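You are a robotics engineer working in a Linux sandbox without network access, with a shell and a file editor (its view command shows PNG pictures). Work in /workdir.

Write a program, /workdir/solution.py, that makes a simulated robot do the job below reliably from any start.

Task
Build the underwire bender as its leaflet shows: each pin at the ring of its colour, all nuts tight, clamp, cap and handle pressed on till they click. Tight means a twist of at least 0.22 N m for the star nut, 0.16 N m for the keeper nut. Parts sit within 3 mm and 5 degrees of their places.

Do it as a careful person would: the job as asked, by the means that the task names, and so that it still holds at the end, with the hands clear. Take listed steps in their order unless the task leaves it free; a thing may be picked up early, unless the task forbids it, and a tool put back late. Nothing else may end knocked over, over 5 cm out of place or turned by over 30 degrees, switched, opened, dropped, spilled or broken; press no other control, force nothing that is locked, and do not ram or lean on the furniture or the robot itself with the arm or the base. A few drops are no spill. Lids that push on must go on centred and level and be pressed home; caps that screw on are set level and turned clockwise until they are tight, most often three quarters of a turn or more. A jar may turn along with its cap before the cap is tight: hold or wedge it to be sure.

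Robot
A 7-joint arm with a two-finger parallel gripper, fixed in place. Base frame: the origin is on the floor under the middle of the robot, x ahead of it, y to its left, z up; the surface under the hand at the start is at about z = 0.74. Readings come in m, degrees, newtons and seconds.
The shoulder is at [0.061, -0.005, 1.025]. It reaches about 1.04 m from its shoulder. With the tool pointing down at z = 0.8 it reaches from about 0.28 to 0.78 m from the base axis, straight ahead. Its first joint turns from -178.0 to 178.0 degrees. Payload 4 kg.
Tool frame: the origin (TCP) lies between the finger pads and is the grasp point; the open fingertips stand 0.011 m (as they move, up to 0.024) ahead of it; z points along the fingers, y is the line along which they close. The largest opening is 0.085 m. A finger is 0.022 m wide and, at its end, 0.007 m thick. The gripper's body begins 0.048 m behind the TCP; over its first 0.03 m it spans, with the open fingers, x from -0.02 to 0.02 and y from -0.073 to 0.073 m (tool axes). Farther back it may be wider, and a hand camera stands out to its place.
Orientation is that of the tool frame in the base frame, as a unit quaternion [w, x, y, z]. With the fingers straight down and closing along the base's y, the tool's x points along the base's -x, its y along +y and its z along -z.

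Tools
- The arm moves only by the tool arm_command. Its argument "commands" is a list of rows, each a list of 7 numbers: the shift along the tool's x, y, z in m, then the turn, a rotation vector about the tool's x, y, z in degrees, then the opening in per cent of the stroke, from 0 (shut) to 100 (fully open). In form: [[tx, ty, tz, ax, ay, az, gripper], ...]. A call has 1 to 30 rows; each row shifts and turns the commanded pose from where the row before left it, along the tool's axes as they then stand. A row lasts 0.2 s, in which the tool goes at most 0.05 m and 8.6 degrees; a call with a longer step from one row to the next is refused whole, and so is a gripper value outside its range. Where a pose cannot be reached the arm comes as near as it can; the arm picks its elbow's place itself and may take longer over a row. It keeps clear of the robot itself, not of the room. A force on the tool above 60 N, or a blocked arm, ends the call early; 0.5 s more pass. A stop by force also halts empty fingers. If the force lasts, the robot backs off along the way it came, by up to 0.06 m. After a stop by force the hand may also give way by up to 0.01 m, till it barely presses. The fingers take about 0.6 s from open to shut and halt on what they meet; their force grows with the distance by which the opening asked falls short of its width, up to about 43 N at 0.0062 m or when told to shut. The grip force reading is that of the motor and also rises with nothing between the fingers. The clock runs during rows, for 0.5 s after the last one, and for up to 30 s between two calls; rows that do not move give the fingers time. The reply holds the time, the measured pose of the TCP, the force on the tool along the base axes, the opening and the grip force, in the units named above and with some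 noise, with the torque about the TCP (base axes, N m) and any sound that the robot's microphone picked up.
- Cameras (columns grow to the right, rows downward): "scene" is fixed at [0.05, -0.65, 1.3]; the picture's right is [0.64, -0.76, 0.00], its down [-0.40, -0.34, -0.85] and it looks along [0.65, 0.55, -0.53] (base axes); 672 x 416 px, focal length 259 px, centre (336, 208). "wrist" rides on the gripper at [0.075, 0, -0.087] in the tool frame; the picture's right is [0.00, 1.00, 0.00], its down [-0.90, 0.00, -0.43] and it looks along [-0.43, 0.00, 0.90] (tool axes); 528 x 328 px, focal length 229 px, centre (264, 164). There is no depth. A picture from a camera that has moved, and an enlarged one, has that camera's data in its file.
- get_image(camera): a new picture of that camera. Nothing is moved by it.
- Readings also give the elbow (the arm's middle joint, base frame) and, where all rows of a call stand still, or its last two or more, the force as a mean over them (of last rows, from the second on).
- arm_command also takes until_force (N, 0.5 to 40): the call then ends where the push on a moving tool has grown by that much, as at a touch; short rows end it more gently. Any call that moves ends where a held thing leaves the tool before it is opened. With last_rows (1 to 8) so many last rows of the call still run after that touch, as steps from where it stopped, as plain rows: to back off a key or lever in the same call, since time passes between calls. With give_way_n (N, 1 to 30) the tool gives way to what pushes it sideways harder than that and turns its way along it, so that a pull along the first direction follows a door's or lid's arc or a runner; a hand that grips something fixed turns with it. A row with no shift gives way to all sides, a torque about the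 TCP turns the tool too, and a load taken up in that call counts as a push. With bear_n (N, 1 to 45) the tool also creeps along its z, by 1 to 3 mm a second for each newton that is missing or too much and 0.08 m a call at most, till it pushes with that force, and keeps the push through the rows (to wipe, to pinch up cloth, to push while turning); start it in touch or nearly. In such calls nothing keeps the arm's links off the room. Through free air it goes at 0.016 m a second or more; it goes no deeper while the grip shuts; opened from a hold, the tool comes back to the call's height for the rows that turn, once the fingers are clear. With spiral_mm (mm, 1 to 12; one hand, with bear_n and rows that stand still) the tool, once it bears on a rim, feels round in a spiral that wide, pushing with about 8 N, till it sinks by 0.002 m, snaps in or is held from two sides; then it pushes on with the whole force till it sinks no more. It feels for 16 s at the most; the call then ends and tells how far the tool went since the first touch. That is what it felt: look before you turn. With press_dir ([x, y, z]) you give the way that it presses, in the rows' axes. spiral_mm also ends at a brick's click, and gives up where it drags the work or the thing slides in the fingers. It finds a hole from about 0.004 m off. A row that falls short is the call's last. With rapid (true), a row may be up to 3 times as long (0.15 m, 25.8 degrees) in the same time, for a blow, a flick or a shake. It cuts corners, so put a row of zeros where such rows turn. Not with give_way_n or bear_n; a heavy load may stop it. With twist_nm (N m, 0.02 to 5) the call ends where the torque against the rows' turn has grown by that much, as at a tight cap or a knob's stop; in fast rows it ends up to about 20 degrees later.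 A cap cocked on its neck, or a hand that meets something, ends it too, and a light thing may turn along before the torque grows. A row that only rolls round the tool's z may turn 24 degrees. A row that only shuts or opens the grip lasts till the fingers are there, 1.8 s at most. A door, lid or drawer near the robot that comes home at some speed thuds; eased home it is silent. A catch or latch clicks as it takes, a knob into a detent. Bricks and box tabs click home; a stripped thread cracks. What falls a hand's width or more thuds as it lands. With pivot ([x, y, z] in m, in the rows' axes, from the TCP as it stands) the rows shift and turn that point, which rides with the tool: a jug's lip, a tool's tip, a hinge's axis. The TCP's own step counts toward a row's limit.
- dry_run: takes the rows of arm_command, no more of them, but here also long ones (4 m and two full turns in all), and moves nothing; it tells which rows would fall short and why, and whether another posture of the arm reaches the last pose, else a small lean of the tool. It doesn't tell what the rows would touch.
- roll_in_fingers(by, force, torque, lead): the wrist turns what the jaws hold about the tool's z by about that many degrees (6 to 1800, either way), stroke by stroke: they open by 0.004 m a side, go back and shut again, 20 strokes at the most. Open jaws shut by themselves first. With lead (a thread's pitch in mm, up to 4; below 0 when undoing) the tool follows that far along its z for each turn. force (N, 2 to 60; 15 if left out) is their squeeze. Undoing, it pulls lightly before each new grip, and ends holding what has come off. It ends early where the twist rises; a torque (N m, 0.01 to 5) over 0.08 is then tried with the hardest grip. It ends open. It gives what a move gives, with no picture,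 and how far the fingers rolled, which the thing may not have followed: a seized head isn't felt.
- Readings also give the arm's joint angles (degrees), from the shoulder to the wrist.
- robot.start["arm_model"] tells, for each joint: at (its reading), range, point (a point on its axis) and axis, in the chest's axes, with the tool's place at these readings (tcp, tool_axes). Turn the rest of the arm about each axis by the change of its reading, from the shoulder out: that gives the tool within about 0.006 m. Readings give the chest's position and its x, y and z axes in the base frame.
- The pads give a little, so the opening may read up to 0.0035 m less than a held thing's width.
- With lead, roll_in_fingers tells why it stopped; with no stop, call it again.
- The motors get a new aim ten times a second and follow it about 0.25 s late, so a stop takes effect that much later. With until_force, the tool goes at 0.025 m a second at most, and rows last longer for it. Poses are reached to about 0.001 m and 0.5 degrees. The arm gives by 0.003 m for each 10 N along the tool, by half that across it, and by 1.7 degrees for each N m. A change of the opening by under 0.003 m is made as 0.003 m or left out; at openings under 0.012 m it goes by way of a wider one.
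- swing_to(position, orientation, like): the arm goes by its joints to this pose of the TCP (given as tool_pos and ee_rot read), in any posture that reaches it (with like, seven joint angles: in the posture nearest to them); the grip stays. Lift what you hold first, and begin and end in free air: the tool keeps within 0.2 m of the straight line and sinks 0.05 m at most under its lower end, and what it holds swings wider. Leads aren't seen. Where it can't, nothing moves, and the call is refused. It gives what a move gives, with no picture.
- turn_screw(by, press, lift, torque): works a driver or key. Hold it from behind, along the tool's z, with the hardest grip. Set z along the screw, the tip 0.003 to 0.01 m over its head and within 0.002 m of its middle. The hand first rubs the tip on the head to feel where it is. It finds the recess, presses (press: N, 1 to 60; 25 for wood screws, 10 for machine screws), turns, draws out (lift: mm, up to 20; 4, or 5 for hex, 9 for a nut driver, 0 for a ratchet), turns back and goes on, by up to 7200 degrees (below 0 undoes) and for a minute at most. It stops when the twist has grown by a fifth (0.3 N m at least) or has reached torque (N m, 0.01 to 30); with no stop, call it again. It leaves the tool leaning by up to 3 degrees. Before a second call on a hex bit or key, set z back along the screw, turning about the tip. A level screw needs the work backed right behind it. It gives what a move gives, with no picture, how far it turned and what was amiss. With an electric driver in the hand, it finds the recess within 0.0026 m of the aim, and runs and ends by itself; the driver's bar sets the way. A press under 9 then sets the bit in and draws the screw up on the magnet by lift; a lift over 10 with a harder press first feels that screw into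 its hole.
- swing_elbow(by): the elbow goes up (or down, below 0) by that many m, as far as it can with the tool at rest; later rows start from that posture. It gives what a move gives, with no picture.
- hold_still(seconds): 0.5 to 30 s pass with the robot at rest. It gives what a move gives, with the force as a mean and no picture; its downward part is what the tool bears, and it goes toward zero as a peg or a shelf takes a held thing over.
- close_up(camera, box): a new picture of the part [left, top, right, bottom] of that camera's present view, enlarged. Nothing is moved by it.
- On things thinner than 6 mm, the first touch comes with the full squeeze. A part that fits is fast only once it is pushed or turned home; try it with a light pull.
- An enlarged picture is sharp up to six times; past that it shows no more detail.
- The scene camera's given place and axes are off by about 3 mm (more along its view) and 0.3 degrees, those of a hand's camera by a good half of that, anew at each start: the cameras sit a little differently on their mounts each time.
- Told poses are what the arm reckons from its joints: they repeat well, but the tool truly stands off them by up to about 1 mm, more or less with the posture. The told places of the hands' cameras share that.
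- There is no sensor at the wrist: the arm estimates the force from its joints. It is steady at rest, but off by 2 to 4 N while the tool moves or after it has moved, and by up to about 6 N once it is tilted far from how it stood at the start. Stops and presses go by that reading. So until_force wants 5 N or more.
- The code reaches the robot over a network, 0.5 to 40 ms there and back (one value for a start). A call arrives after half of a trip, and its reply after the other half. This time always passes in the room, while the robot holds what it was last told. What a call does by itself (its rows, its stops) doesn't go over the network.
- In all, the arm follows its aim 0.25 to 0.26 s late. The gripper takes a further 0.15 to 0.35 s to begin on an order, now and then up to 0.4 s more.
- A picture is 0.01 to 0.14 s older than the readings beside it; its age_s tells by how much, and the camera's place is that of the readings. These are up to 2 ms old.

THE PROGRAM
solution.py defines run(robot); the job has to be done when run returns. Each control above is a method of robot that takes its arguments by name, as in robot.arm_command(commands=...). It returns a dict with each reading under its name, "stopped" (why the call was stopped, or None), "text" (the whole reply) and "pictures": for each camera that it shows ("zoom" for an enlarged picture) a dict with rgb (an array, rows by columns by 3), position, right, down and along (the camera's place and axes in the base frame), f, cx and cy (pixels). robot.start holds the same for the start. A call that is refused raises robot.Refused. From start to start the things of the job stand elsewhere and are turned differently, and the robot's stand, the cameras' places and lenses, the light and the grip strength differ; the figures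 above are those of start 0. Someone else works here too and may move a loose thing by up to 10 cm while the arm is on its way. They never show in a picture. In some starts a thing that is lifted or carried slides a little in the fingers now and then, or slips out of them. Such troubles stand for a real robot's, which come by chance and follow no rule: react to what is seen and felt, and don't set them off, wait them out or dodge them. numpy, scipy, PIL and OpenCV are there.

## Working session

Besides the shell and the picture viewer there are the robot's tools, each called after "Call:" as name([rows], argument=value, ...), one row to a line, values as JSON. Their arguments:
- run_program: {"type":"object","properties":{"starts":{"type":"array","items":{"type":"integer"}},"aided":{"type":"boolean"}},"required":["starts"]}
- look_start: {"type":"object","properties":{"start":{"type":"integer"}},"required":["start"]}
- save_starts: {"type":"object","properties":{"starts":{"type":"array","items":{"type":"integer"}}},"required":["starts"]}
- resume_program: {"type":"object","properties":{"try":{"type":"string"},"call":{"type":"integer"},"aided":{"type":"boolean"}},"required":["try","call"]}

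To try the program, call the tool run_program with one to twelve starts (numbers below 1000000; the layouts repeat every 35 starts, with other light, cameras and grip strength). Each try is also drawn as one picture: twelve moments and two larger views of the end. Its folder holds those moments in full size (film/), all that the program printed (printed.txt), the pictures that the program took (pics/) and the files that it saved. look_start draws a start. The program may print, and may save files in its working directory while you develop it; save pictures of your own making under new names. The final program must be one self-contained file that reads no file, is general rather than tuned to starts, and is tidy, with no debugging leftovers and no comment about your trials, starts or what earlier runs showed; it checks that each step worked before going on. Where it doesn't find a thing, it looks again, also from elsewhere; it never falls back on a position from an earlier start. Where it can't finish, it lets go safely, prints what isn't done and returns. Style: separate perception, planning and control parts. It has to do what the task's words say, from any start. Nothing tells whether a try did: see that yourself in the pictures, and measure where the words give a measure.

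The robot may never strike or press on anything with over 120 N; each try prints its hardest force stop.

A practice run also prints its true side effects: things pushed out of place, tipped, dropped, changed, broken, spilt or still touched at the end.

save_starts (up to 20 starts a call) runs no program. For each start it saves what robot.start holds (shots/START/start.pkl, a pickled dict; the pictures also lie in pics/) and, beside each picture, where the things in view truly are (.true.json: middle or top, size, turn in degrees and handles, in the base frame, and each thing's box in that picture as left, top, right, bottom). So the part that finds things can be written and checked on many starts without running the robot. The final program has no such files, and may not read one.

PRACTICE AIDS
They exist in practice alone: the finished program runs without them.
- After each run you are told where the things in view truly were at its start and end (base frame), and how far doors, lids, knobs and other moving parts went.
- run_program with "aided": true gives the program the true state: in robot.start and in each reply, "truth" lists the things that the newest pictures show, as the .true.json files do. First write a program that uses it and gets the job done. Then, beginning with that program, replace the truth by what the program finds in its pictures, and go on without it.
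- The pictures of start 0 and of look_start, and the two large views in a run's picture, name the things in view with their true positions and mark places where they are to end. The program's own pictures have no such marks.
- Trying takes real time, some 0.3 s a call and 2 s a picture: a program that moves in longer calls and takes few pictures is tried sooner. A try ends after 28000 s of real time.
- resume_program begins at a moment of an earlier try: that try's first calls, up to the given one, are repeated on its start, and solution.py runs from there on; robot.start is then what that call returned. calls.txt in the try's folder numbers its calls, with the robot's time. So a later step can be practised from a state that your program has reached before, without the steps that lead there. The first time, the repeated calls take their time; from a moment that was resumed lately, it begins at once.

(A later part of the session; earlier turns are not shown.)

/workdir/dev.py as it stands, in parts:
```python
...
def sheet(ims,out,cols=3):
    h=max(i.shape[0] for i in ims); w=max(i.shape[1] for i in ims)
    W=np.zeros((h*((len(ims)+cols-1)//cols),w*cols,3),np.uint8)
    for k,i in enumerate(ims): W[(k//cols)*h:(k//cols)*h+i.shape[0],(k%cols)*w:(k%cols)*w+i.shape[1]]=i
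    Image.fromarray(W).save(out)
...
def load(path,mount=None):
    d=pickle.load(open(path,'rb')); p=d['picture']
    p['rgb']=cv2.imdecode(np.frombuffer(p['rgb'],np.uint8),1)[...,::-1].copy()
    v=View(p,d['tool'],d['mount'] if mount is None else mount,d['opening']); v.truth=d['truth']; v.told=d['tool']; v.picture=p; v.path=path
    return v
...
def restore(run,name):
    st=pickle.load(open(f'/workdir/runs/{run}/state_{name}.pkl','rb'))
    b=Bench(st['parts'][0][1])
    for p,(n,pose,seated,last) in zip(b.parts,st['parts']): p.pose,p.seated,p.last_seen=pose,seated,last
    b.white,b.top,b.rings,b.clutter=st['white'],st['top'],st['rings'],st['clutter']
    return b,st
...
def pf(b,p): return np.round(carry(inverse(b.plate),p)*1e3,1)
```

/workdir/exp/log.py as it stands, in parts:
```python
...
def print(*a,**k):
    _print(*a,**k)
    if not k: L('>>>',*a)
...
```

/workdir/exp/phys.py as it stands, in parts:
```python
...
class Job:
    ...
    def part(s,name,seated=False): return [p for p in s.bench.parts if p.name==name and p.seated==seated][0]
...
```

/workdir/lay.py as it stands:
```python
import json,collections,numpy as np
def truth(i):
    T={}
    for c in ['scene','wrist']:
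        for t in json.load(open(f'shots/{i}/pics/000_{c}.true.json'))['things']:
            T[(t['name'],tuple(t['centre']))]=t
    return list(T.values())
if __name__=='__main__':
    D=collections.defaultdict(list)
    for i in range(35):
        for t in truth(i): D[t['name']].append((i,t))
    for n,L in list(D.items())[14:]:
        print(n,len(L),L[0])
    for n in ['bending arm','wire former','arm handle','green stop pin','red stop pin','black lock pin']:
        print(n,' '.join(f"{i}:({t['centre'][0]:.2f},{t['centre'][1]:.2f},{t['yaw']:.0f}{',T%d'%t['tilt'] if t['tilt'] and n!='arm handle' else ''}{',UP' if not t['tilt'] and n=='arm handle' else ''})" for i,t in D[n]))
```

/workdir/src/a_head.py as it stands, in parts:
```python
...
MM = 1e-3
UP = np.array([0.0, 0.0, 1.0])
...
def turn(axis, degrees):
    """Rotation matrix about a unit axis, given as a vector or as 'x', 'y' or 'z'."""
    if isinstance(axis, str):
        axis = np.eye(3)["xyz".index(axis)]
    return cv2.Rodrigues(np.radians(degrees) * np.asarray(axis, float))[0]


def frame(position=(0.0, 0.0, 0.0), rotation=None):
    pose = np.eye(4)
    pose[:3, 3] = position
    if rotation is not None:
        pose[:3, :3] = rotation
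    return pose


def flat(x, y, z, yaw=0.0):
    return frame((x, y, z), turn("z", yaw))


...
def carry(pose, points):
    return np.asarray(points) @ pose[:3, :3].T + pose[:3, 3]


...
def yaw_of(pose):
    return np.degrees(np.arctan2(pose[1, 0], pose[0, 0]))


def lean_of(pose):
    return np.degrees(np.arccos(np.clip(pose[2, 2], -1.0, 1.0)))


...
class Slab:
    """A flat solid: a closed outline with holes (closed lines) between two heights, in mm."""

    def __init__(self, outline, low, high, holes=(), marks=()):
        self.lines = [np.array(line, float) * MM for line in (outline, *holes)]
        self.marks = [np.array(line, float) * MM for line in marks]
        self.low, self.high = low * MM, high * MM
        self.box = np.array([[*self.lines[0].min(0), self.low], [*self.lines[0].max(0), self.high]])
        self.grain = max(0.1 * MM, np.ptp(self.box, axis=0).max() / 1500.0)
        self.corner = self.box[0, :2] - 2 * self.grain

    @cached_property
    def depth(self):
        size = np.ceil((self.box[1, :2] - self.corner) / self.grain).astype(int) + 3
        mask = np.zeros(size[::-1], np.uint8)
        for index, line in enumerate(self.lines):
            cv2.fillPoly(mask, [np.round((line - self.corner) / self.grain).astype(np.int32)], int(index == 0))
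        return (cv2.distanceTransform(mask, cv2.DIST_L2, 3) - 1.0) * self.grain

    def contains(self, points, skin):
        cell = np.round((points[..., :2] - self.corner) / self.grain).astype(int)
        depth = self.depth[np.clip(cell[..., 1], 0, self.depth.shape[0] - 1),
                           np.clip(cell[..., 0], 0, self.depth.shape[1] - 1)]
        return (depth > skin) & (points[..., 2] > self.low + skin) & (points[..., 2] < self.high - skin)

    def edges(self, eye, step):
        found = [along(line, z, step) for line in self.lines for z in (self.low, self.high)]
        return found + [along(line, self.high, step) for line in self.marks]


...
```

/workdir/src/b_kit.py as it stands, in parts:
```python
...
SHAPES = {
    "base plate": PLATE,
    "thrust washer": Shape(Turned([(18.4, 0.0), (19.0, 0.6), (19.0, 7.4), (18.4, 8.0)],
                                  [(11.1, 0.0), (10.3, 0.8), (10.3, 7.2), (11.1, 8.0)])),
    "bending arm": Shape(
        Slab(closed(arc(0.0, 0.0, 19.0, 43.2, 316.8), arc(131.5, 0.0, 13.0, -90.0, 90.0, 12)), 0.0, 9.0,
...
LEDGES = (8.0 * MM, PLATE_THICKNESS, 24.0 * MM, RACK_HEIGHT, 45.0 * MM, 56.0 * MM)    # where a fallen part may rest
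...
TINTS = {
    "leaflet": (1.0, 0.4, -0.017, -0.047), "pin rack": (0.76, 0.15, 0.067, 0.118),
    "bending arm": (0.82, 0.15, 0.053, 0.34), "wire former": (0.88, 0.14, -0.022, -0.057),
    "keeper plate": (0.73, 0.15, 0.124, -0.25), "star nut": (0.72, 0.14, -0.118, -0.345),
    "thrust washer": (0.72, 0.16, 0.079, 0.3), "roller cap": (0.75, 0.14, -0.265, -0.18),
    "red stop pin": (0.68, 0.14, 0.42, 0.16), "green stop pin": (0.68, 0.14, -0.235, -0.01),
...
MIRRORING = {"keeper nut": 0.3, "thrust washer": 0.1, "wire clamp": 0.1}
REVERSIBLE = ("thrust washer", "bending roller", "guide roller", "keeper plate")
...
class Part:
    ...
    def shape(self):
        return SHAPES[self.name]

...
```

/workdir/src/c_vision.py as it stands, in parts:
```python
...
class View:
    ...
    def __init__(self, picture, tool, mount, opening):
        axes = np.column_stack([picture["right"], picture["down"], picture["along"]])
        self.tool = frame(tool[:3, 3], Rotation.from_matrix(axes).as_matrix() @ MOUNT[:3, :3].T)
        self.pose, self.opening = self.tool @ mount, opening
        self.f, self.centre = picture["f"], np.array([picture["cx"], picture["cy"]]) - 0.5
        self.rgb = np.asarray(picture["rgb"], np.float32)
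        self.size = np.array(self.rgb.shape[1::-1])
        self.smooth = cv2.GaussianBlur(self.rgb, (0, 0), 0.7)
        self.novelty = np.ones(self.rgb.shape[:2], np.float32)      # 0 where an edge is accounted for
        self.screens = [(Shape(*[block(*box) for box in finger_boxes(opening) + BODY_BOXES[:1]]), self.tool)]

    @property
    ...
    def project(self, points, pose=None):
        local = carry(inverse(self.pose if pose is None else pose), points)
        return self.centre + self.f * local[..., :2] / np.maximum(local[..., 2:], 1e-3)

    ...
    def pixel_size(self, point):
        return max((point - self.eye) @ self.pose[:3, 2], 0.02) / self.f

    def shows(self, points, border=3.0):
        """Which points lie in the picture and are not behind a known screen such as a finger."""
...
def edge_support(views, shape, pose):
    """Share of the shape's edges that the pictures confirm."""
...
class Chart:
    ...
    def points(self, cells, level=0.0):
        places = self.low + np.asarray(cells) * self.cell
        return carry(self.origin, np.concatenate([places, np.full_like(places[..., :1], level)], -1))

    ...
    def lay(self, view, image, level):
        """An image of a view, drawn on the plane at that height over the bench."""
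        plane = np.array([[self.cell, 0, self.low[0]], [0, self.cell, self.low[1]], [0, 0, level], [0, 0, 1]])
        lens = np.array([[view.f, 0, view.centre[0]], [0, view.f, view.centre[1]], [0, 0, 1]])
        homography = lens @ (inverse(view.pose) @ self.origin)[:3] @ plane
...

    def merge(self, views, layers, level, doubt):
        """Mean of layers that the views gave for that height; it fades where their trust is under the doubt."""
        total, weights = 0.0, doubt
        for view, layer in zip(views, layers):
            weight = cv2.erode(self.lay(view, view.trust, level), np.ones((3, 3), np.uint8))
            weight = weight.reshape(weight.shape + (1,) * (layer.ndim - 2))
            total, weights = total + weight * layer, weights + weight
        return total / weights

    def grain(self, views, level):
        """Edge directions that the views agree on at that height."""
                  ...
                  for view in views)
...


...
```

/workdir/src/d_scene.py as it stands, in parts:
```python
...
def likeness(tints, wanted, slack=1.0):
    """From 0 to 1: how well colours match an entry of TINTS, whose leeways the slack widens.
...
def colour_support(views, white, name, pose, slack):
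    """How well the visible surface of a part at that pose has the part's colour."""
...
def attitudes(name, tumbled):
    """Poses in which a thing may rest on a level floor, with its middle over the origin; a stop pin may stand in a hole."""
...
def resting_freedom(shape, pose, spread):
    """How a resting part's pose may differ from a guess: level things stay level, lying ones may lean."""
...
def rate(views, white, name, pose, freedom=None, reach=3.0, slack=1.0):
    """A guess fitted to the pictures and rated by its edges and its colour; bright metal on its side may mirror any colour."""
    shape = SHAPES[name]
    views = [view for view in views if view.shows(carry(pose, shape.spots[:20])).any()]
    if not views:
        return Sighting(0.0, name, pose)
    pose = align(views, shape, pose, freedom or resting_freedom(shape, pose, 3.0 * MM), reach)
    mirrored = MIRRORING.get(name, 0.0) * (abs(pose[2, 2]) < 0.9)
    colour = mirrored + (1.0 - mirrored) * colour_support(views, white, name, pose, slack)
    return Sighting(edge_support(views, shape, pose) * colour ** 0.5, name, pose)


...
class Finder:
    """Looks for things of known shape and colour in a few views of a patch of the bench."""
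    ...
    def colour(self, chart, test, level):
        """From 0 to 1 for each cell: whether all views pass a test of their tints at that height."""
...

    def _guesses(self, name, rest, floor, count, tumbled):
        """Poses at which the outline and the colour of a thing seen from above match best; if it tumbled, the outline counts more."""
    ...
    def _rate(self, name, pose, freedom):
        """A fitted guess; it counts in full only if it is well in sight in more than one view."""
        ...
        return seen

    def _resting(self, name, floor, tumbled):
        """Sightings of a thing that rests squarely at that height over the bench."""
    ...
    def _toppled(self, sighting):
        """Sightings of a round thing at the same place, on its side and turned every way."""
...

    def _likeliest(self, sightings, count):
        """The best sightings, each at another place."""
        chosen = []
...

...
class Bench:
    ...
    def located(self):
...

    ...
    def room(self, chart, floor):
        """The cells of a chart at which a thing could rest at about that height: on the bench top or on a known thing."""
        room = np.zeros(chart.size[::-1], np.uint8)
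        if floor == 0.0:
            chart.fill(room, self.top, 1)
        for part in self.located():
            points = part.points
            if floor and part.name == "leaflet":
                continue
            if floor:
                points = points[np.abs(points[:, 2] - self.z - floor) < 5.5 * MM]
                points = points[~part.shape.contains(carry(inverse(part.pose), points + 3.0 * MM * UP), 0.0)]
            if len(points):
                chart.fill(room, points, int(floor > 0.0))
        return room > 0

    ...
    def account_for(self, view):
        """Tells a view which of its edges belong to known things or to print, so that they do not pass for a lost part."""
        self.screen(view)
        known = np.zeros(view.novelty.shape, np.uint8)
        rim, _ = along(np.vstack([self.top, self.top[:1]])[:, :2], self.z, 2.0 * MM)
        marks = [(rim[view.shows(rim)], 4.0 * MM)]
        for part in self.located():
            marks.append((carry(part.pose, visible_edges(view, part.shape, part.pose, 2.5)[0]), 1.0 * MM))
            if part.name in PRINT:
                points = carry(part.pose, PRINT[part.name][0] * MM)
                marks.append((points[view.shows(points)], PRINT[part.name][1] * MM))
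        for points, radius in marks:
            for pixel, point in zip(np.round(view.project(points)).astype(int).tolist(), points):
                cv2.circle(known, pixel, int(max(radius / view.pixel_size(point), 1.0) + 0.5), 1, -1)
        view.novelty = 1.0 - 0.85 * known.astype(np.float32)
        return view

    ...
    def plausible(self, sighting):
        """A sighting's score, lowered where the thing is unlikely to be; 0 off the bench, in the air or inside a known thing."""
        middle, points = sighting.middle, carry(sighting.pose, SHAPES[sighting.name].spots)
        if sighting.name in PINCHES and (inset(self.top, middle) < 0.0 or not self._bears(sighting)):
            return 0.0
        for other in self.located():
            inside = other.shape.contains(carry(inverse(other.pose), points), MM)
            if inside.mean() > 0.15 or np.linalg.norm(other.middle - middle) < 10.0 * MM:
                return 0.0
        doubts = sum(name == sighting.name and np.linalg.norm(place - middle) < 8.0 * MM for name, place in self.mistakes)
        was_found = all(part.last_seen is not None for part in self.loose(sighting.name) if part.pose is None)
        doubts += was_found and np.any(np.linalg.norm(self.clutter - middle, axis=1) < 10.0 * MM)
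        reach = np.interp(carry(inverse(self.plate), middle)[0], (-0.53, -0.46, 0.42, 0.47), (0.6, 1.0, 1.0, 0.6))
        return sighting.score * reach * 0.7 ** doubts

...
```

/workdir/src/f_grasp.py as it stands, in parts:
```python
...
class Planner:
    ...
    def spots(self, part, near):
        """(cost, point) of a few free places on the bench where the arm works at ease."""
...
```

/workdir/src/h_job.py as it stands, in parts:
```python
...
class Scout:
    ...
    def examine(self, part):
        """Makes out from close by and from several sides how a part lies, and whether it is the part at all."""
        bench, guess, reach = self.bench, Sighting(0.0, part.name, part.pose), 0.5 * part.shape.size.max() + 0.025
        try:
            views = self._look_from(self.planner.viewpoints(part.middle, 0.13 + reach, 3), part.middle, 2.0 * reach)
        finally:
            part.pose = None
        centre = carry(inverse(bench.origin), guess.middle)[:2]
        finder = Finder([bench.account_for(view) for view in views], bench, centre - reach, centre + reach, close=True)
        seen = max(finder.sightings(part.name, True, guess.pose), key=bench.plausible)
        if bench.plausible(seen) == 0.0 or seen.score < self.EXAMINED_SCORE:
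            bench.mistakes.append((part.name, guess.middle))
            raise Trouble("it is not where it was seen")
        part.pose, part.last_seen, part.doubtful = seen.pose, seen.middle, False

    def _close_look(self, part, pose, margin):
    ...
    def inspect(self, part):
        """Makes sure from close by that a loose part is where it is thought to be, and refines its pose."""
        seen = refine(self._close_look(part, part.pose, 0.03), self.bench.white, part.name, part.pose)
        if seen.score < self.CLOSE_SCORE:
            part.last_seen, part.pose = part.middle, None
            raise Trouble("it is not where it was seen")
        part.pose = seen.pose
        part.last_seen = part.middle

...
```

```bash
cd /workdir && cat exp/refall.py exp/exall.py exp/sub.py; cat > exp/t9.py <<'E'
from dev import *
run='031_start113'; b,st=restore(run,'search121')
for first,count in((121,5),(126,11)):
    views=[b.account_for(load(f,st['mount'])) for f in sorted(glob.glob(f'runs/{run}/v*.pkl')) if first<int(f.split('/')[-1][1:4])<=first+count]
    F=Finder(views,b,(0,-0.1),(0.2,0.1)); sh=SHAPES['keeper nut']
    for yaw in range(0,360,30):
        g=flat(*carry(b.plate,(0.1354,0.016,0))[:2],b.z,yaw+yaw_of(b.plate))@attitudes('keeper nut',True)[1]
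        s=F._rate('keeper nut',g,resting_freedom(sh,g,3*MM)); print(yaw,'%.2f %.2f'%(s.score,b.plausible(s)),pf(b,s.middle),round(lean_of(s.pose)))
E
python3 -m exp.t9
```

```text
from dev import *
import re
cases=[]
for lg in sorted(glob.glob('runs/0[2-9]*/log.txt')):
    run=lg.split('/')[1]
    if int(run[:3])<25: continue
    names=[m for m in re.findall(r'  search ([a-z ]+?) (?:\[|False)',open(lg).read())]
    sts=sorted(glob.glob(f'runs/{run}/state_search*.pkl'))
    if len(names)!=len(sts): continue
    for n,s in zip(names,sts):
        c=int(s[-7:-4])
        if run=='029_start77' and c>150: continue
        if sum(x[0]==run and x[2]==n for x in cases)<(1 if run<'029' else 3): cases.append((run,c,n))
if len(sys.argv)>2: cases=[c for c in cases if re.search(sys.argv[2],'%s %d %s'%c)]
k=int(sys.argv[1])
for run,first,name in (cases[k::2] if k<2 else cases):
    b,st=restore(run,'search%03d'%first); b.mistakes=[]
    fs=sorted(glob.glob(f'runs/{run}/v*.pkl')); allv=[f for f in fs if first<int(f.split('/')[-1][1:4])<=first+5]
    if len(allv)<5 or not all('search' in f for f in allv): continue
    views=[load(f,st['mount']) for f in allv]
    lost=[p for p in b.loose(name) if p.pose is None]
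    if not lost or lost[0].last_seen is None: continue
    part=lost[0]; t0=time.time(); b.recheck(views)
    T={}
    for v in views:
        t=v.truth; t=(t['things'] if isinstance(t,dict) else t) or []
        for x in t:
            if x['name']==name and not any(np.linalg.norm(p.middle-x['centre'])<0.008 for p in b.located() if p.name==name): T[0]=x
    if run=='029_start77' and first==138: T[0]=dict(centre=np.array([0.637,-0.035,0.751]),tilt=65)
    c=carry(inverse(b.origin),part.last_seen)[:2]
    F=Finder([b.account_for(v) for v in views],b,c-0.17,c+0.17)
    S=sorted(((b.plausible(s),s) for s in F.sightings(name,True)),key=lambda t:-t[0])
    near=lambda s: T and np.linalg.norm(s.middle-T[0]['centre'])<0.012
    good=[(p,s) for p,s in S if near(s)][:1]; bad=[(p,s) for p,s in S if not near(s)][:1]
    if good and good[0][0]>0.42 and good[0][0]>bad[0][0]+0.12 and abs(abs(lean_of(good[0][1].pose)-90)-abs(T[0]['tilt']-90))<6: print('ok %.2f %.2f %.0fs'%(good[0][0],bad[0][0],time.time()-t0),flush=True); continue
    print(run[2:],first,name,'| true',T and (pf(b,np.array(T[0]['centre'])).round().tolist(),T[0]['tilt']),'|',['%.2f e%.0f l%.0f'%(p,np.linalg.norm(s.middle-T[0]['centre'])*1e3,lean_of(s.pose)) for p,s in good],'| other',['%.2f %s'%(p,pf(b,s.middle).round()) for p,s in bad],'%.0fs'%(time.time()-t0),flush=True)
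from dev import *
import re
cases=[(f.split('/')[1],int(f[-7:-4])) for f in sorted(glob.glob('runs/*/state_exam*.pkl'))]
if len(sys.argv)>2: cases=[c for c in cases if re.search(sys.argv[2],'%s %d'%c)]
k=int(sys.argv[1])
for run,c in (cases[k::2] if k<2 else cases):
    b,st=restore(run,'exam%03d'%c); b.mistakes=[]
    fs=[f for f in sorted(glob.glob(f'runs/{run}/v*_exam*.pkl')) if c<int(f.split('/')[-1][1:4])<=c+3]
    if not fs: continue
    name=fs[0].split('_exam_')[1][:-4].replace('_',' '); guess=pickle.load(open(fs[0],'rb'))['extra']
    part=min([p for p in b.loose(name) if p.pose is not None],key=lambda p:np.abs(p.pose-guess).sum()); part.pose=None
    views=[b.account_for(load(f,st['mount'])) for f in fs]; reach=0.5*part.shape.size.max()+0.025
    m=carry(guess,part.shape.middle); centre=carry(inverse(b.origin),m)[:2]
    F=Finder(views,b,centre-reach,centre+reach,close=True); s=max(F.sightings(name,True,guess),key=b.plausible)
    T=[x for v in views for x in ((v.truth['things'] if isinstance(v.truth,dict) else v.truth) or []) if x['name']==name and np.linalg.norm(x['centre']-m)<0.03]
    if not T: print('none %.2f'%b.plausible(s),flush=True); continue
    e=np.linalg.norm(T[0]['centre']-s.middle)*1e3; dl=abs(lean_of(s.pose)-T[0]['tilt'])
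    if name in REVERSIBLE: dl=min(dl,abs(180-lean_of(s.pose)-T[0]['tilt']))
    if e<2.6 and dl<4 and b.plausible(s)>0.47: print('ok %.2f'%s.score,flush=True)
    else: print(run,c,name,'%.2f %.2f'%(s.score,b.plausible(s)),pf(b,s.middle),round(lean_of(s.pose)),'e %.1f'%e,T[0]['tilt'],flush=True)
def sub(f,a,b,n=1):
    f='/workdir/src/'+[x for x in __import__('os').listdir('/workdir/src') if x.startswith(f+'_')][0] if len(f)==1 else f
    s=open(f).read(); assert s.count(a)>=1,(f,a); assert n!=1 or s.count(a)==1,(f,a,s.count(a)); open(f,'w').write(s.replace(a,b))
def span(f,a,b,new):
    f='/workdir/src/'+[x for x in __import__('os').listdir('/workdir/src') if x.startswith(f+'_')][0] if len(f)==1 else f
    s=open(f).read(); assert s.count(a)==1,(a,s.count(a)); i=s.index(a); j=s.index(b,i+1) if b else len(s); open(f,'w').write(s[:i]+new+s[j:])
0 0.30 0.30 [134.8  13.9  -2.8] 95
30 0.30 0.30 [132.1  18.   -5.5] 92
60 0.33 0.33 [134.8  16.3  -4.3] 92
90 0.31 0.31 [133.2  16.5  -4.3] 89
120 0.28 0.28 [133.9  16.2  -2.2] 91
150 0.44 0.44 [133.8  14.7  -4.4] 89
180 0.45 0.45 [134.4  15.4  -4.4] 88
210 0.30 0.30 [134.9  17.3  -4.9] 88
240 0.30 0.30 [133.8  16.4  -4.9] 87
270 0.36 0.36 [132.8  16.9  -3. ] 92
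300 0.36 0.36 [131.   16.9  -3.7] 93
330 0.32 0.32 [133.1  14.3  -3.5] 97
0 0.34 0.34 [134.7  14.4  -4.8] 88
30 0.35 0.35 [131.5  16.1  -4.1] 99
60 0.37 0.37 [133.3  16.1  -4.1] 91
90 0.33 0.33 [134.4  18.1  -4. ] 84
120 0.34 0.34 [132.8  15.3  -4.9] 93
150 0.45 0.45 [133.3  15.1  -4.2] 91
180 0.46 0.46 [134.5  15.6  -4.9] 88
210 0.34 0.34 [134.4  16.6  -5.2] 83
240 0.35 0.35 [133.2  16.9  -2.7] 83
270 0.32 0.32 [135.4  16.1  -5.6] 95
300 0.35 0.35 [131.9  16.9  -3.8] 91
330 0.36 0.36 [132.9  14.   -4.4] 91
```

```bash
cd /workdir && cat exp/mc.py; ./lg 031_start118 230 | awk '/STEP 12/,0' | grep -v "swing_to\|grasped\|down left" | head -24;  ./lg 031_start114 230 | grep -B6 -A12 "cannot get" | grep -v "swing_to\|grasped\|down left"
```

```text
from exp.plan import *
rng=np.random.default_rng(int(sys.argv[1])); T0=time.time(); n=ok=0; fails=[]
while n<int(sys.argv[2]):
    i=int(rng.integers(35)); k=int(rng.integers(17)); step=STEPS[k]
    if not SHAPES[step.name].is_round: continue
    s=pickle.load(open(f'shots/{i}/start.pkl','rb')); reach=Reach(s); B=world(i); pl=Planner(reach,B)
    sc=A(); sc.bench=B; sc.planner=pl; b=Builder(None,sc)
    for st in STEPS[:k]:
        p=B.loose(st.name)[0]; p.pose=B.seat(st); p.seated=True
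    L=B.loose(step.name); p=L[0]
    if p.pose is None: continue
    for q in L[1:]: B.parts.remove(q)
    a=p.middle; z=B.seat(step)[:3,3]; p.pose=None; tree=cKDTree(B.obstacles())
    at=pf(B,a+(z-a)*rng.uniform(0,1.1))/1e3+rng.normal(size=3)*0.03
    onplate=(-0.135<at[0]<0.105 and -0.077<at[1]<0.089); rests=attitudes(step.name,True); 
    rest=rests[1] if rng.random()<0.6 else rests[0] if step.name not in PINS+('arm handle',) else rests[1]
    if abs(rest[2,2])>0.9 and len(rests)>2 and rng.random()<0.4: rest=rests[2]
    yaw=rng.uniform(0,360); d=turn('z',yaw+90)[:,0]; far=rng.uniform(0,0.25) if abs(rest[2,2])<0.5 else rng.uniform(0,0.03); pose=None; hit=False
    for r in np.arange(0,far+1e-6,0.002):
        q=at+r*d
        if onplate and not(-0.142<q[0]<0.112 and -0.084<q[1]<0.096): onplate=False; pose=None; continue
        P=B.origin@flat(q[0],q[1],0.016*onplate,yaw)@rest; W=carry(P,p.shape.surface); W=W[W[:,2]>W[:,2].min()+0.003]
        inside=any(o.shape.contains(carry(inverse(o.pose),W),0).any() for o in B.located())
        if inside or tree.query(W,distance_upper_bound=0.001)[0].min()<0.001:
            if pose is not None: hit=True; break
            continue
        pose=P
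    if pose is None or inset(B.top,pose[:3,3])<0.005: continue
    p.pose=pose; where=pf(B,p.middle); note=''; b.stagings=0; t0=time.time()
    for _ in range(7):
        try: q,m,direct=b._choose(step)
        except Trouble: note+=' FAIL'; break
        note+=' '+('' if q is p else '['+q.name+']')+('D' if direct else 'S')+'%.0f'%m.cost
        if direct: break
        q.pose=settled(q.shape,m.place@m.hold,B.z)
    else: note+=' LOOP'
    n+=1; good='FAIL' not in note and 'LOOP' not in note; ok+=good
    if not good: print(i,step.name,where,'lean %.0f'%lean_of(pose),'yaw %.0f'%yaw,'hit'*hit,note,'%.0fs'%(time.time()-t0),flush=True)
print(ok,'of',n)
1556.0 c581 STEP 12 keeper plate
1556.0 c581  choose keeper plate [260.5 -97.5 -12.3] direct cost 5.8 [89. -0. -0.] [90. -0. -0.] pinch 46.0
1561.2 c583   inspect 144 0.84/1 [ 0.02 -0.45  0.05] 0.1 deg at [260.5 -97.5 -12.3] true [([259.9, -98.2, -12.2], 0, -91.0)]
1572.0 c589 #### DROP keeper plate at [ 51.5 -70.8  80. ] w 0.0
1572.0 c589 >>> keeper plate: chaos; trying again
1576.1 c592   search keeper plate [ 52.  -70.8  60.7]
1637.8 c611   examined 152 keeper plate guess [ 81.3 -46.6   4.1] 0 -> ['0.80/0.80 [ 81.3 -46.7   3.8] 0', '0.80/0.80 [ 81.3 -46.7   3.8] 0'] true [([80.9, -47.3, 3.8], 180, -94.0)] cpu 32
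1637.8 c611   found keeper plate (array([ 81.3, -46.7,   3.8]), 0) true [([80.9, -47.3, 3.8], 180, -94.0)] lost []
1637.8 c611 >>> keeper plate: the fingers cannot get at it; trying again
1637.8 c611   search keeper plate [ 81.3 -46.7   3.8]
1725.4 c630   examined 160 keeper plate guess [ 81.4 -46.7   3.8] 0 -> ['0.72/0.72 [ 81.4 -46.7   4.1] 0', '0.72/0.72 [ 81.4 -46.7   4.1] 0'] true [([80.9, -47.3, 3.8], 180, -94.0)] cpu 30
1725.4 c630   found keeper plate (array([ 81.4, -46.7,   4.1]), 0) true [([80.9, -47.3, 3.8], 180, -94.0)] lost []
1725.4 c630 >>> keeper plate: the fingers cannot get at it; trying again
1725.4 c630   search keeper plate [ 81.4 -46.7   4.1]
1812.7 c648   examined 168 keeper plate guess [ 81.5 -46.7   4. ] 0 -> ['0.78/0.78 [ 81.2 -46.7   3.8] 0', '0.78/0.78 [ 81.2 -46.7   3.8] 0'] true [([80.9, -47.3, 3.8], 180, -94.0)] cpu 26
1812.7 c648   found keeper plate (array([ 81.2, -46.7,   3.8]), 0) true [([80.9, -47.3, 3.8], 180, -94.0)] lost []
1812.7 c648 >>> keeper plate: the fingers cannot get at it; trying again
1812.7 c648   search keeper plate [ 81.2 -46.7   3.8]
1888.6 c666   examined 176 keeper plate guess [ 81.5 -46.6   4. ] 0 -> ['0.81/0.81 [ 81.4 -46.7   3.8] 0', '0.81/0.81 [ 81.4 -46.7   3.8] 0'] true [([80.9, -47.3, 3.8], 180, -94.0)] cpu 24
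1888.6 c666   found keeper plate (array([ 81.4, -46.7,   3.8]), 0) true [([80.9, -47.3, 3.8], 180, -94.0)] lost []
1888.6 c666 >>> keeper plate: the fingers cannot get at it; trying again
1888.6 c666   search keeper plate [ 81.4 -46.7   3.8]
1969.8 c686   examined 184 keeper plate guess [ 81.5 -46.7   4.1] 0 -> ['0.80/0.80 [ 81.3 -46.7   3.7] 0', '0.80/0.80 [ 81.3 -46.7   3.7] 0'] true [([80.9, -47.3, 3.8], 180, -94.0)] cpu 26
1969.8 c686   found keeper plate (array([ 81.3, -46.7,   3.7]), 0) true [([80.9, -47.3, 3.8], 180, -94.0)] lost []
 112.9 c52 #### DROP thrust washer at [ 96.5 -91.5  49.8] w 0.0
 112.9 c52 >>> thrust washer: chaos; trying again
 117.3 c55   search thrust washer [ 96.5 -94.   28. ]
 168.9 c73   examined 25 thrust washer guess [ 126.8 -125.4  -12. ] 180 -> ['0.71/0.71 [ 126.8 -125.4  -11.9] 179', '0.71/0.71 [ 126.8 -125.4  -11.9] 179'] true [([127.2, -125.3, -12.6], 0, -70.0)] cpu 43
 168.9 c73   found thrust washer (array([ 126.8, -125.4,  -11.9]), 180) true [([127.2, -125.3, -12.6], 0, -70.0)] lost []
 168.9 c73 >>> thrust washer: the fingers cannot get at it; trying again
 168.9 c73   search thrust washer [ 126.8 -125.4  -11.9]
 251.3 c90   examined 33 thrust washer guess [ 126.8 -125.4  -11.8] 1 -> ['0.75/0.75 [ 126.8 -125.3  -11.8] 0', '0.75/0.75 [ 126.8 -125.3  -11.8] 0'] true [([127.2, -125.3, -12.6], 0, -70.0)] cpu 45
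 251.3 c90   found thrust washer (array([ 126.8, -125.3,  -11.8]), 0) true [([127.2, -125.3, -12.6], 0, -70.0)] lost []
 251.3 c90  choose thrust washer [ 126.8 -125.3  -11.8] direct cost 1.4 [-10. -10.  -0.] [ 10. -10.  -0.] pinch 38.0
 284.4 c92   inspect 34 0.75/1 [-0.2  -0.07 -0.46] 0.7 deg at [ 126.8 -125.3  -11.8] true [([127.2, -125.3, -12.6], 0, -70.0)]
 293.9 c98   hold 35 0.89 [ 0.17 -0.24  0.02] [ 0.01 -0.12  0.  ] w 37.6
 293.9 c99   seat 36 [ 0.02  0.41 -0.26] entry [0. 0. 0.]
 301.6 c104   lowered True [ 0.33  0.26 -0.11] j [ 18.  46.  11.  91. -10.  54.   7.]
 303.8 c107   on peg 37 True 0.65 0.64 0.29 0.24 0.20 0.17 0.16 0.15 0.10 0.10 0.08 0.07 0.06 0.05 0.05 0.04 0.04 0.04 [-0.43  0.09 -1.12] yaw -0.0 true [([0.3, 0.8, 3.4], 0, -49.0)]
```

```bash
cd /workdir && export OMP_NUM_THREADS=1 OPENBLAS_NUM_THREADS=1; cat exp/plan.py; (timeout 550 python3 -m exp.mc 11 110 > /tmp/a.txt 2>&1 & timeout 550 python3 -m exp.mc 12 110 > /tmp/b.txt 2>&1; wait); cat /tmp/a.txt /tmp/b.txt
```

```text
from exp.data import *
from exp.layouts import plate_of
from lay import truth
def world(i):
    P=plate_of(i); B=Bench(P); T=[t for t in truth(i) if t['name'] in PINCHES]
    B.top=carry(B.origin,[(-0.54,-0.215,0),(0.52,-0.215,0),(0.52,0.32,0),(-0.54,0.32,0)]); B.rings={'red stop pin':STOP_HOLES[3],'green stop pin':STOP_HOLES[1]}
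    B.parts[1].pose=B.origin@frame((-0.018,0.16,0.0035),turn('x',60)); B.parts[2].pose=B.origin@flat(0.1885,0.04,0)
    for t in T:
        p=[p for p in B.parts if p.name==t['name'] and p.pose is None]
        if p: p[0].pose=tpose(t)
    for n,y in (('red stop pin',0.084),('green stop pin',0.04)):
        p=B.loose(n)[0]
        if p.pose is None: p.pose=B.origin@flat(0.1885,y,0.023)
    return B
class A: pass
if __name__=='__main__':
  for i in (range(int(sys.argv[1]),35,2) if len(sys.argv)==2 else map(int,sys.argv[2:])):
    s=pickle.load(open(f'shots/{i}/start.pkl','rb')); reach=Reach(s); B=world(i); pl=Planner(reach,B); out=[]; t0=time.time()
    sc=A(); sc.bench=B; sc.planner=pl; b=Builder(None,sc)
    nv=sum(not pl.viewpoints(carry(B.origin,(x,y,0)),0.3,1) for x,y in Scout.SURVEY)
    if nv: out.append(f'{nv} views lacking')
    at=pl.viewpoints(carry(B.origin,(0,0,0)),0.3,1)[0]
    for step in STEPS:
        parts=[p for p in B.loose(step.name) if p.pose is not None]
        if not parts:
            p=B.loose(step.name)[0]
        else:
          note=''; b.stagings=0
          for k in range(5):
            try: p,m,direct=b._choose(step)
            except Trouble as e: note+=' FAIL'; p=parts[0]; break
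            try:
                pl.route(at,shifted(m.pick,HOVER*UP),hand_boxes(m.opening)); keep=p.pose; p.pose=None
                at=shifted(m.place,(step.entry*MM+0.022 if direct else 0.03)*UP)
                pl.route(shifted(m.pick,0.026*UP),at,np.vstack([hand_boxes(m.pinch.width*MM),load_box(p.shape,m.hold)]),True)
            except Trouble: note+=' NOROUTE'
            p.pose=m.place@m.hold if direct else settled(p.shape,m.place@m.hold,B.z); at=shifted(m.place,(step.entry*MM+0.035 if direct else 0.05)*UP)
            if not direct or m.cost>25: note+=(' ['+p.name+']' if p.name!=step.name else '')+' %s%.0f(%.0f,%.0f)'%('D' if direct else 'S' if p.pose[2,2]>0.9 else 'L',m.cost,tool_angles(m.pick)[1],tool_angles(m.place)[1])
            if direct: break
          else: note+=' LOOP'
          if note and not (step.name=='arm handle' and note.count('(')<3 and note.upper()==note and 'O' not in note and 'F' not in note): out.append(step.name.split()[-1]+note)
        p=p if p.name==step.name else B.loose(step.name)[0]; p.pose=B.seat(step); p.seated=True
        if step.fit=='press':
            t=pl.pressing(p)
            if t is None or abs(tool_angles(t)[1])>1: out.append('press %s %s'%(step.name,t is not None and round(tool_angles(t)[1])))
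    print(i,'%.0fs'%(time.time()-t0),'; '.join(out),flush=True)
4 black lock pin [137.3  -0.7  -8. ] lean 90 yaw 25 hit  [green stop pin]S1 FAIL 41s
8 guide roller [62.6 27.4 12. ] lean 90 yaw 199 hit  FAIL 26s
0 black lock pin [119.6 -55.   -8. ] lean 90 yaw 86 hit  [guide roller]S0 FAIL 21s
4 green stop pin [121.4  59.5  -8. ] lean 90 yaw 75 hit  FAIL 17s
3 wire clamp [-90.2 -47.1   9. ] lean 90 yaw 312 hit  FAIL 15s
33 red stop pin [-12.6  33.7   8. ] lean 90 yaw 247 hit  FAIL 14s
32 green stop pin [153.   18.5  -8. ] lean 90 yaw 217 hit  FAIL 20s
3 green stop pin [144.1  14.3  -8. ] lean 90 yaw 120   FAIL 16s
```

```bash
cd /workdir; cat /tmp/a.txt /tmp/b.txt; pgrep -af "exp\." ; cat build.py; cat exp/e1.py | head -20; ls exp/phys.py exp/tumble.py; head -40 exp/tumble.py
```

```text
4 black lock pin [137.3  -0.7  -8. ] lean 90 yaw 25 hit  [green stop pin]S1 FAIL 41s
8 guide roller [62.6 27.4 12. ] lean 90 yaw 199 hit  FAIL 26s
0 black lock pin [119.6 -55.   -8. ] lean 90 yaw 86 hit  [guide roller]S0 FAIL 21s
4 green stop pin [121.4  59.5  -8. ] lean 90 yaw 75 hit  FAIL 17s
3 wire clamp [-90.2 -47.1   9. ] lean 90 yaw 312 hit  FAIL 15s
33 red stop pin [-12.6  33.7   8. ] lean 90 yaw 247 hit  FAIL 14s
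32 green stop pin [153.   18.5  -8. ] lean 90 yaw 217 hit  FAIL 20s
3 green stop pin [144.1  14.3  -8. ] lean 90 yaw 120   FAIL 16s
import glob,sys
text=''.join(open(f).read() for f in sorted(glob.glob('/workdir/src/[a-z]_*.py')))
for extra in sys.argv[1:]: text+='\n\n'+open(extra).read()
open('/workdir/solution.py','w').write(text)
compile(text,'solution.py','exec'); print(len(text.splitlines()),'lines')
from exp.sub import *
sub('f','''        for azimuth in range(0, 180, 15) if makeshift else []:
            across, aside, _ = turn("z", azimuth).T @ part.pose[:3, :3]
            offsets = shape.surface - shape.middle
''','''        offsets = shape.edges(shape.middle + 10.0 * part.pose[2, :3], MM)[0] - shape.middle
        for azimuth in range(0, 180, 15) if makeshift else []:
            across, aside, _ = turn("z", azimuth).T @ part.pose[:3, :3]
''')
sub('f','''        self.reach, self.bench = reach, bench

    def posture_costs''','''        self.reach, self.bench = reach, bench
        self.failures = []      # (part, tool pose) of grasps that did not work

    def posture_costs''')
span('f','        found = [(pinch.cost + cost, pinch, tool) for pinch in','    def seating(','''        found = [(pinch.cost + cost, pinch, tool) for pinch in pinches_of(part, makeshift)
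                 for line in closing_lines(pinch, part.pose) for cost, deepest in depths
                 for tool in pinch_poses(pinch, part.shape, part.pose, line, TILTS, deepest)]
        found += [(cost + 40.0, pinch, shifted(tool, aside * unit(np.cross(tool[:3, 1], UP)))) for cost, pinch, tool in found
                  if makeshift and tool[2, 2] < -0.9 for aside in (-6.0 * MM, 6.0 * MM)]
        if not found:
exp/phys.py
exp/tumble.py
def run(robot):
    arm=Arm(robot); scout=Scout(arm); scout.survey(); B=Builder(arm,scout); b=scout.bench; P=scout.planner
    for name in ["roller cap","wire clamp","keeper nut","thrust washer","guide roller","red stop pin"]:
        part=b.loose(name)[0]
        try:
            B.free_hand(STEPS[0])
            move=P.move(part,next(P.parkings(part,part.middle,False)))
            L('EXP',name,move is not None and (np.round(tool_angles(move.pick)),np.round(tool_angles(move.place))))
            if move is None: continue
            B._take(part,move); B._set_down()
            az=heading(part.pose[:3,2])
            for a,t in [(az,0),(az+180,0),(az+90,0),(az-90,0),(az,-30),(az+180,-30),(az,45),(az+180,45)]:
                tool=frame(part.middle+0.055*UP,tool_rotation(a,t))
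                if arm.reach.slack([tool])[0]<2: continue
                try:
                    arm.opening=0.04
                    arm.glide(P.route(arm.aim,tool,hand_boxes(0.04,arm.width)))
                    tag('lie '+name,part.pose); arm.look(part.middle,0.06); L('  lie',_S['count'],round(a-az),t,_tr(name,part.middle))
                except Trouble as e: L('  ',e)
        except Trouble as e: L('FAILED',name,e)
```

```bash
cd /workdir && rm -rf src_bak_031 && cp -r src src_bak_031 && cat > exp/e1.py <<'E'
from exp.sub import *
# occlusion-aware merging
sub('c','''        self.novelty = np.ones(self.rgb.shape[:2], np.float32)      # 0 where an edge is accounted for
''','''        self.novelty = np.ones(self.rgb.shape[:2], np.float32)      # 0 where an edge is accounted for
        self.relief = np.zeros(self.rgb.shape[:2], np.float32)      # how high over the bench a known thing shows
''')
sub('c','''        """Mean of layers that the views gave for that height; it fades where their trust is under the doubt."""''',
'''        """Mean of layers that the views gave for that height, each where nothing known is in its way.

        It fades where their trust is under the doubt.
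        """''')
sub('c','''            weight = cv2.erode(self.lay(view, view.trust, level), np.ones((3, 3), np.uint8))
''','''            weight = cv2.erode(self.lay(view, view.trust * (view.relief < level + 10.0 * MM), level), np.ones((3, 3), np.uint8))
''')
sub('c','''    @cached_property
    def clear(self):''','''    def heights(self, points, floor, spacing):
        """For each pixel the height over a floor of the topmost of some points, so far apart, that it shows."""
        pixels = np.round(self.project(points)).astype(int)
        shown = ((pixels >= 0) & (pixels < self.size)).all(1)
        image = np.zeros(self.size[::-1], np.float32)
        np.maximum.at(image, (pixels[shown, 1], pixels[shown, 0]), points[shown, 2] - floor)
        width = int(min(spacing / self.pixel_size(points.mean(0)), 40.0)) + 2
        return cv2.morphologyEx(image, cv2.MORPH_CLOSE, np.ones((width, width), np.uint8))

    @cached_property
    def clear(self):''')
sub('d','''        """Tells a view which of its edges belong to known things or to print, so that they do not pass for a lost part."""''',
'''        """Tells a view where it shows known things and print, so that these do not pass for a lost part."""''')
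sub('d','''        for part in self.located():
            marks.append((carry(part.pose, visible_edges''','''        for part in self.located():
            view.relief = np.maximum(view.relief, view.heights(part.points, self.z, 4.0 * MM))
            marks.append((carry(part.pose, visible_edges''')
sub('d','''            if floor and part.name == "leaflet":
                continue
''','''            if part.name == "leaflet" if floor else part.seated and part is not self.base:
                continue
''')
# reversible parts
sub('d','''    mirrored = MIRRORING.get''','''    if name in REVERSIBLE and pose[2, 2] < -0.1:
        pose = pose @ frame(shape.size[2] * UP, turn("y", 180.0))
    mirrored = MIRRORING.get''')
# mistakes
sub('d','np.linalg.norm(place - middle) < 8.0 * MM for name','np.linalg.norm(place - middle) < 20.0 * MM for name')
sub('h','''        part.pose, part.last_seen, part.doubtful = seen.pose, seen.middle, False
''','''        part.pose, part.doubtful = seen.pose, False
''')
sub('h','''        if seen.score < self.CLOSE_SCORE:
            part.last_seen, part.pose = part.middle, None
''','''        if seen.score < self.CLOSE_SCORE:
            self.bench.mistakes.append((part.name, part.middle))
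            part.last_seen, part.pose = part.middle if part.last_seen is None else part.last_seen, None
''')
E
python3 -m exp.e1 && export OMP_NUM_THREADS=1 OPENBLAS_NUM_THREADS=1 && python3 -m exp.refind 031_start113 121 5 keeper_nut; ls runs/*/state_search* | wc -l; ls runs/*/state_exam* | wc -l
```

```text
lost ['keeper nut']
found (array([  0.4, -57.9,  11.4]), 82)
0.28 0.28 [  0.4 -57.9  11.4] lean 82
0.28 0.28 [  0.4 -57.9  11.4] lean 82
0.28 0.28 [ 24.8 -76.4  10.2] lean 97
0.28 0.28 [ 24.8 -76.4  10.2] lean 97
true  [(array([-123.6,  -38.9,   48.3]), 0)]
68 s
277
217
```

```bash
cd /workdir && cat > exp/t9.py <<'E'
from dev import *
run='031_start113'; b,st=restore(run,'search121'); first,count=121,5; name='keeper nut'
views=[b.account_for(load(f,st['mount'])) for f in sorted(glob.glob(f'runs/{run}/v*.pkl')) if first<int(f.split('/')[-1][1:4])<=first+count]
c=np.array([0.085,0.005]); F=Finder(views,b,c-0.17,c+0.17); ch=F.charts[0]
for rest in attitudes(name,True):
    G=F._guesses(name,rest,0.0,60,True); d=[np.linalg.norm(pf(b,carry(g,SHAPES[name].middle))[:2]-(135.4,16)) for g in G]
    print(round(lean_of(rest)),np.argmin(d),min(d))
ims=[]
for lv in (0.012,0.02):
    g=ch.grain(views,lv); ims.append(np.dstack([np.linalg.norm(g,axis=2)*255]*3)[::-1])
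    col=F.colour(ch,lambda t:likeness(t,TINTS[name],1.0),lv); ims.append(np.dstack([col*255]*3)[::-1])
ims.append(np.dstack([b.room(ch,0.0)*255]*3)[::-1])
ims.append(ch.lay(views[2],views[2].rgb,0.02)[::-1]); ims.append(ch.lay(views[2],np.dstack([views[2].relief*3000]*3),0.02)[::-1]); ims.append(ch.lay(views[2],np.dstack([views[2].novelty*255]*3),0.02)[::-1])
sheet([cv2.resize(i.clip(0,255).astype(np.uint8),None,fx=1.6,fy=1.6) for i in ims],'v/a.png',4)
E
python3 -m exp.t9
```

```text
0 1 6.794115100585207
90 28 8.121576201698783
180 0 5.780138406647373
64 30 3.848376280978769
```

View /workdir/v/a.png

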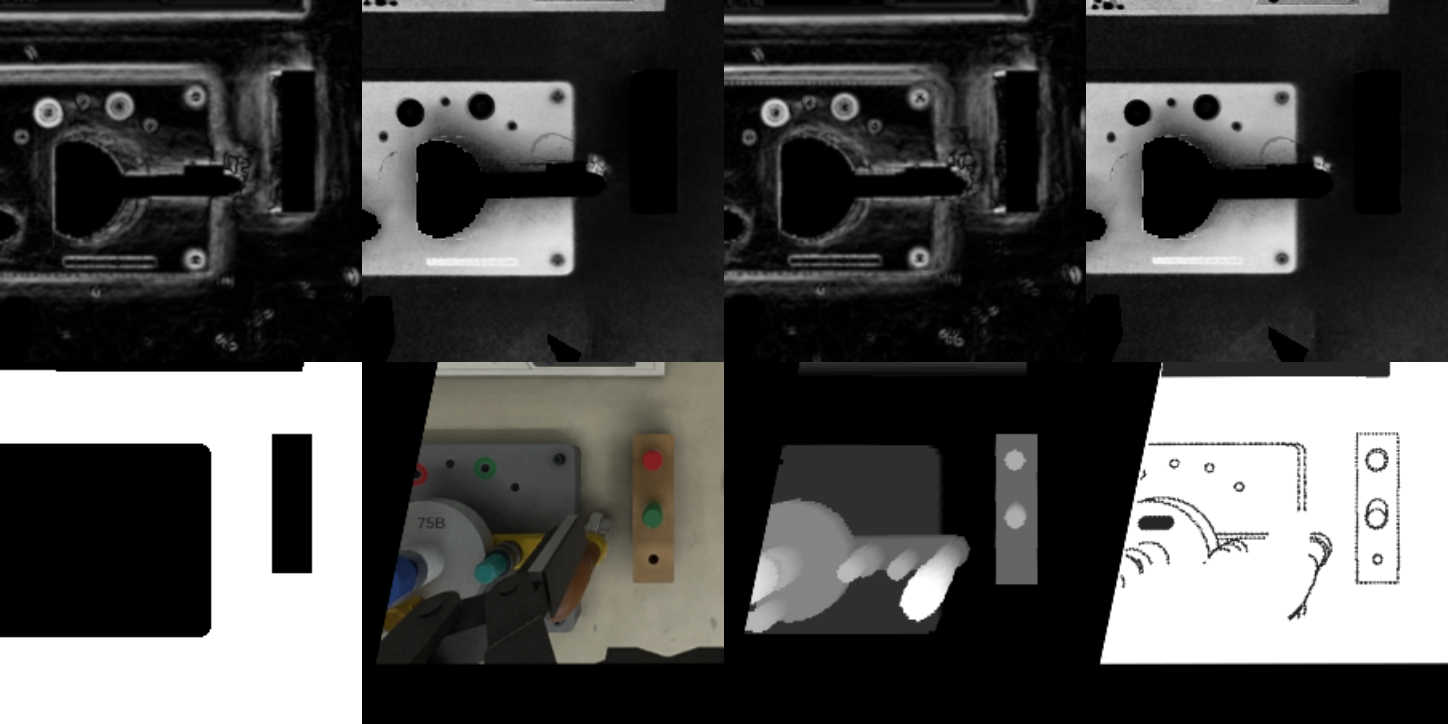

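```bash
cd /workdir && cat > exp/t9.py <<'E'
from dev import *
run='031_start113'; b,st=restore(run,'search121'); first,count=121,5; name='keeper nut'
views=[b.account_for(load(f,st['mount'])) for f in sorted(glob.glob(f'runs/{run}/v*.pkl')) if first<int(f.split('/')[-1][1:4])<=first+count]
c=np.array([0.085,0.005]); F=Finder(views,b,c-0.17,c+0.17); t0=time.time()
found=[s for floor in (0.0,*LEDGES) for s in F._resting(name,floor,True)]; print(len(found),time.time()-t0)
for s in F._likeliest(found,16):
    t0=time.time(); T=max(F._toppled(s),key=b.plausible)
    print('%.2f %.2f'%(s.score,b.plausible(s)),pf(b,s.middle),round(lean_of(s.pose)),'-> %.2f'%b.plausible(T),pf(b,T.middle),'%.1fs'%(time.time()-t0))
E
python3 -m exp.t9
```

```text
170 36.32176685333252
0.27 0.27 [106.5 -65.9   9.4] 64 -> 0.24 [106.1 -64.1   9.9] 6.8s
0.25 0.25 [ 42.6 -76.4  10. ] 96 -> 0.24 [ 42.2 -76.6   8.8] 5.1s
0.25 0.25 [-21.5  82.7  13.5] 60 -> 0.20 [-22.7  81.5  14.2] 4.9s
0.25 0.25 [ 26.7 -76.2  11.7] 97 -> 0.27 [ 24.9 -76.3  10.5] 5.1s
0.25 0.25 [104.8 160.7  -6.7] 73 -> 0.21 [107.4 159.9  -4.3] 4.2s
0.25 0.25 [  0.9 -57.3  12. ] 76 -> 0.26 [  1.7 -55.5  12.2] 5.6s
0.24 0.24 [24.1 91.7 13.1] 91 -> 0.23 [24.  91.7 13.4] 5.4s
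0.22 0.22 [-3.8 44.6 12. ] 88 -> 0.23 [-3.1 45.3 11.8] 4.7s
0.21 0.21 [104.2  82.    9. ] 180 -> 0.24 [105.5  80.1  12.3] 5.5s
0.19 0.19 [-13.5 -20.2  50.9] 66 -> 0.18 [-13.6 -20.5  51.1] 4.2s
0.19 0.19 [92.5 74.8  8.9] 0 -> 0.24 [94.4 76.6 12.5] 5.2s
0.18 0.18 [-18.5 -24.2  33.1] 65 -> 0.19 [-19.1 -25.2  35.5] 4.3s
0.18 0.18 [ -7.9 -74.2  12.4] 84 -> 0.31 [ -7.7 -76.3  13. ] 5.3s
0.17 0.17 [ 93.9 -69.    8.9] 0 -> 0.30 [ 95.5 -72.2  12.2] 5.4s
0.17 0.17 [-36.6 160.4  -6. ] 66 -> 0.17 [-36.6 160.2  -5.7] 4.6s
0.17 0.17 [-19.7  29.9  40.9] 88 -> 0.18 [-19.5  30.3  41.4] 5.3s
```

```bash
cd /workdir && cat > exp/t9.py <<'E'
from dev import *
run='031_start113'; b,st=restore(run,'search121'); first,count=121,5; name='keeper nut'
views=[b.account_for(load(f,st['mount'])) for f in sorted(glob.glob(f'runs/{run}/v*.pkl')) if first<int(f.split('/')[-1][1:4])<=first+count]
c=np.array([0.085,0.005]); F=Finder(views,b,c-0.17,c+0.17); t0=time.time()
for s in F._resting(name,0.0,True):
    if np.linalg.norm(pf(b,s.middle)[:2]-(135,16))<20:
        print('%.2f %.2f'%(s.score,b.plausible(s)),pf(b,s.middle),round(lean_of(s.pose)),[round(v.shows(carry(s.pose,SHAPES[name].spots[:40])).mean(),2) for v in views],'edge %.2f'%edge_support(views,SHAPES[name],s.pose),'col %.2f'%colour_support(views,b.white,name,s.pose,1.0))
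E
python3 -m exp.t9
```

```text
0.13 0.13 [140.4  21.6  -6.9] 0 [np.float64(0.1), np.float64(0.72), np.float64(1.0), np.float64(0.98), np.float64(0.48)] edge 0.34 col 0.15
0.15 0.15 [131.5  19.2  -7.2] 180 [np.float64(0.28), np.float64(0.48), np.float64(1.0), np.float64(0.85), np.float64(0.32)] edge 0.47 col 0.10
0.14 0.14 [140.2  17.5  -7.4] 180 [np.float64(0.0), np.float64(0.82), np.float64(1.0), np.float64(0.88), np.float64(0.25)] edge 0.40 col 0.13
```

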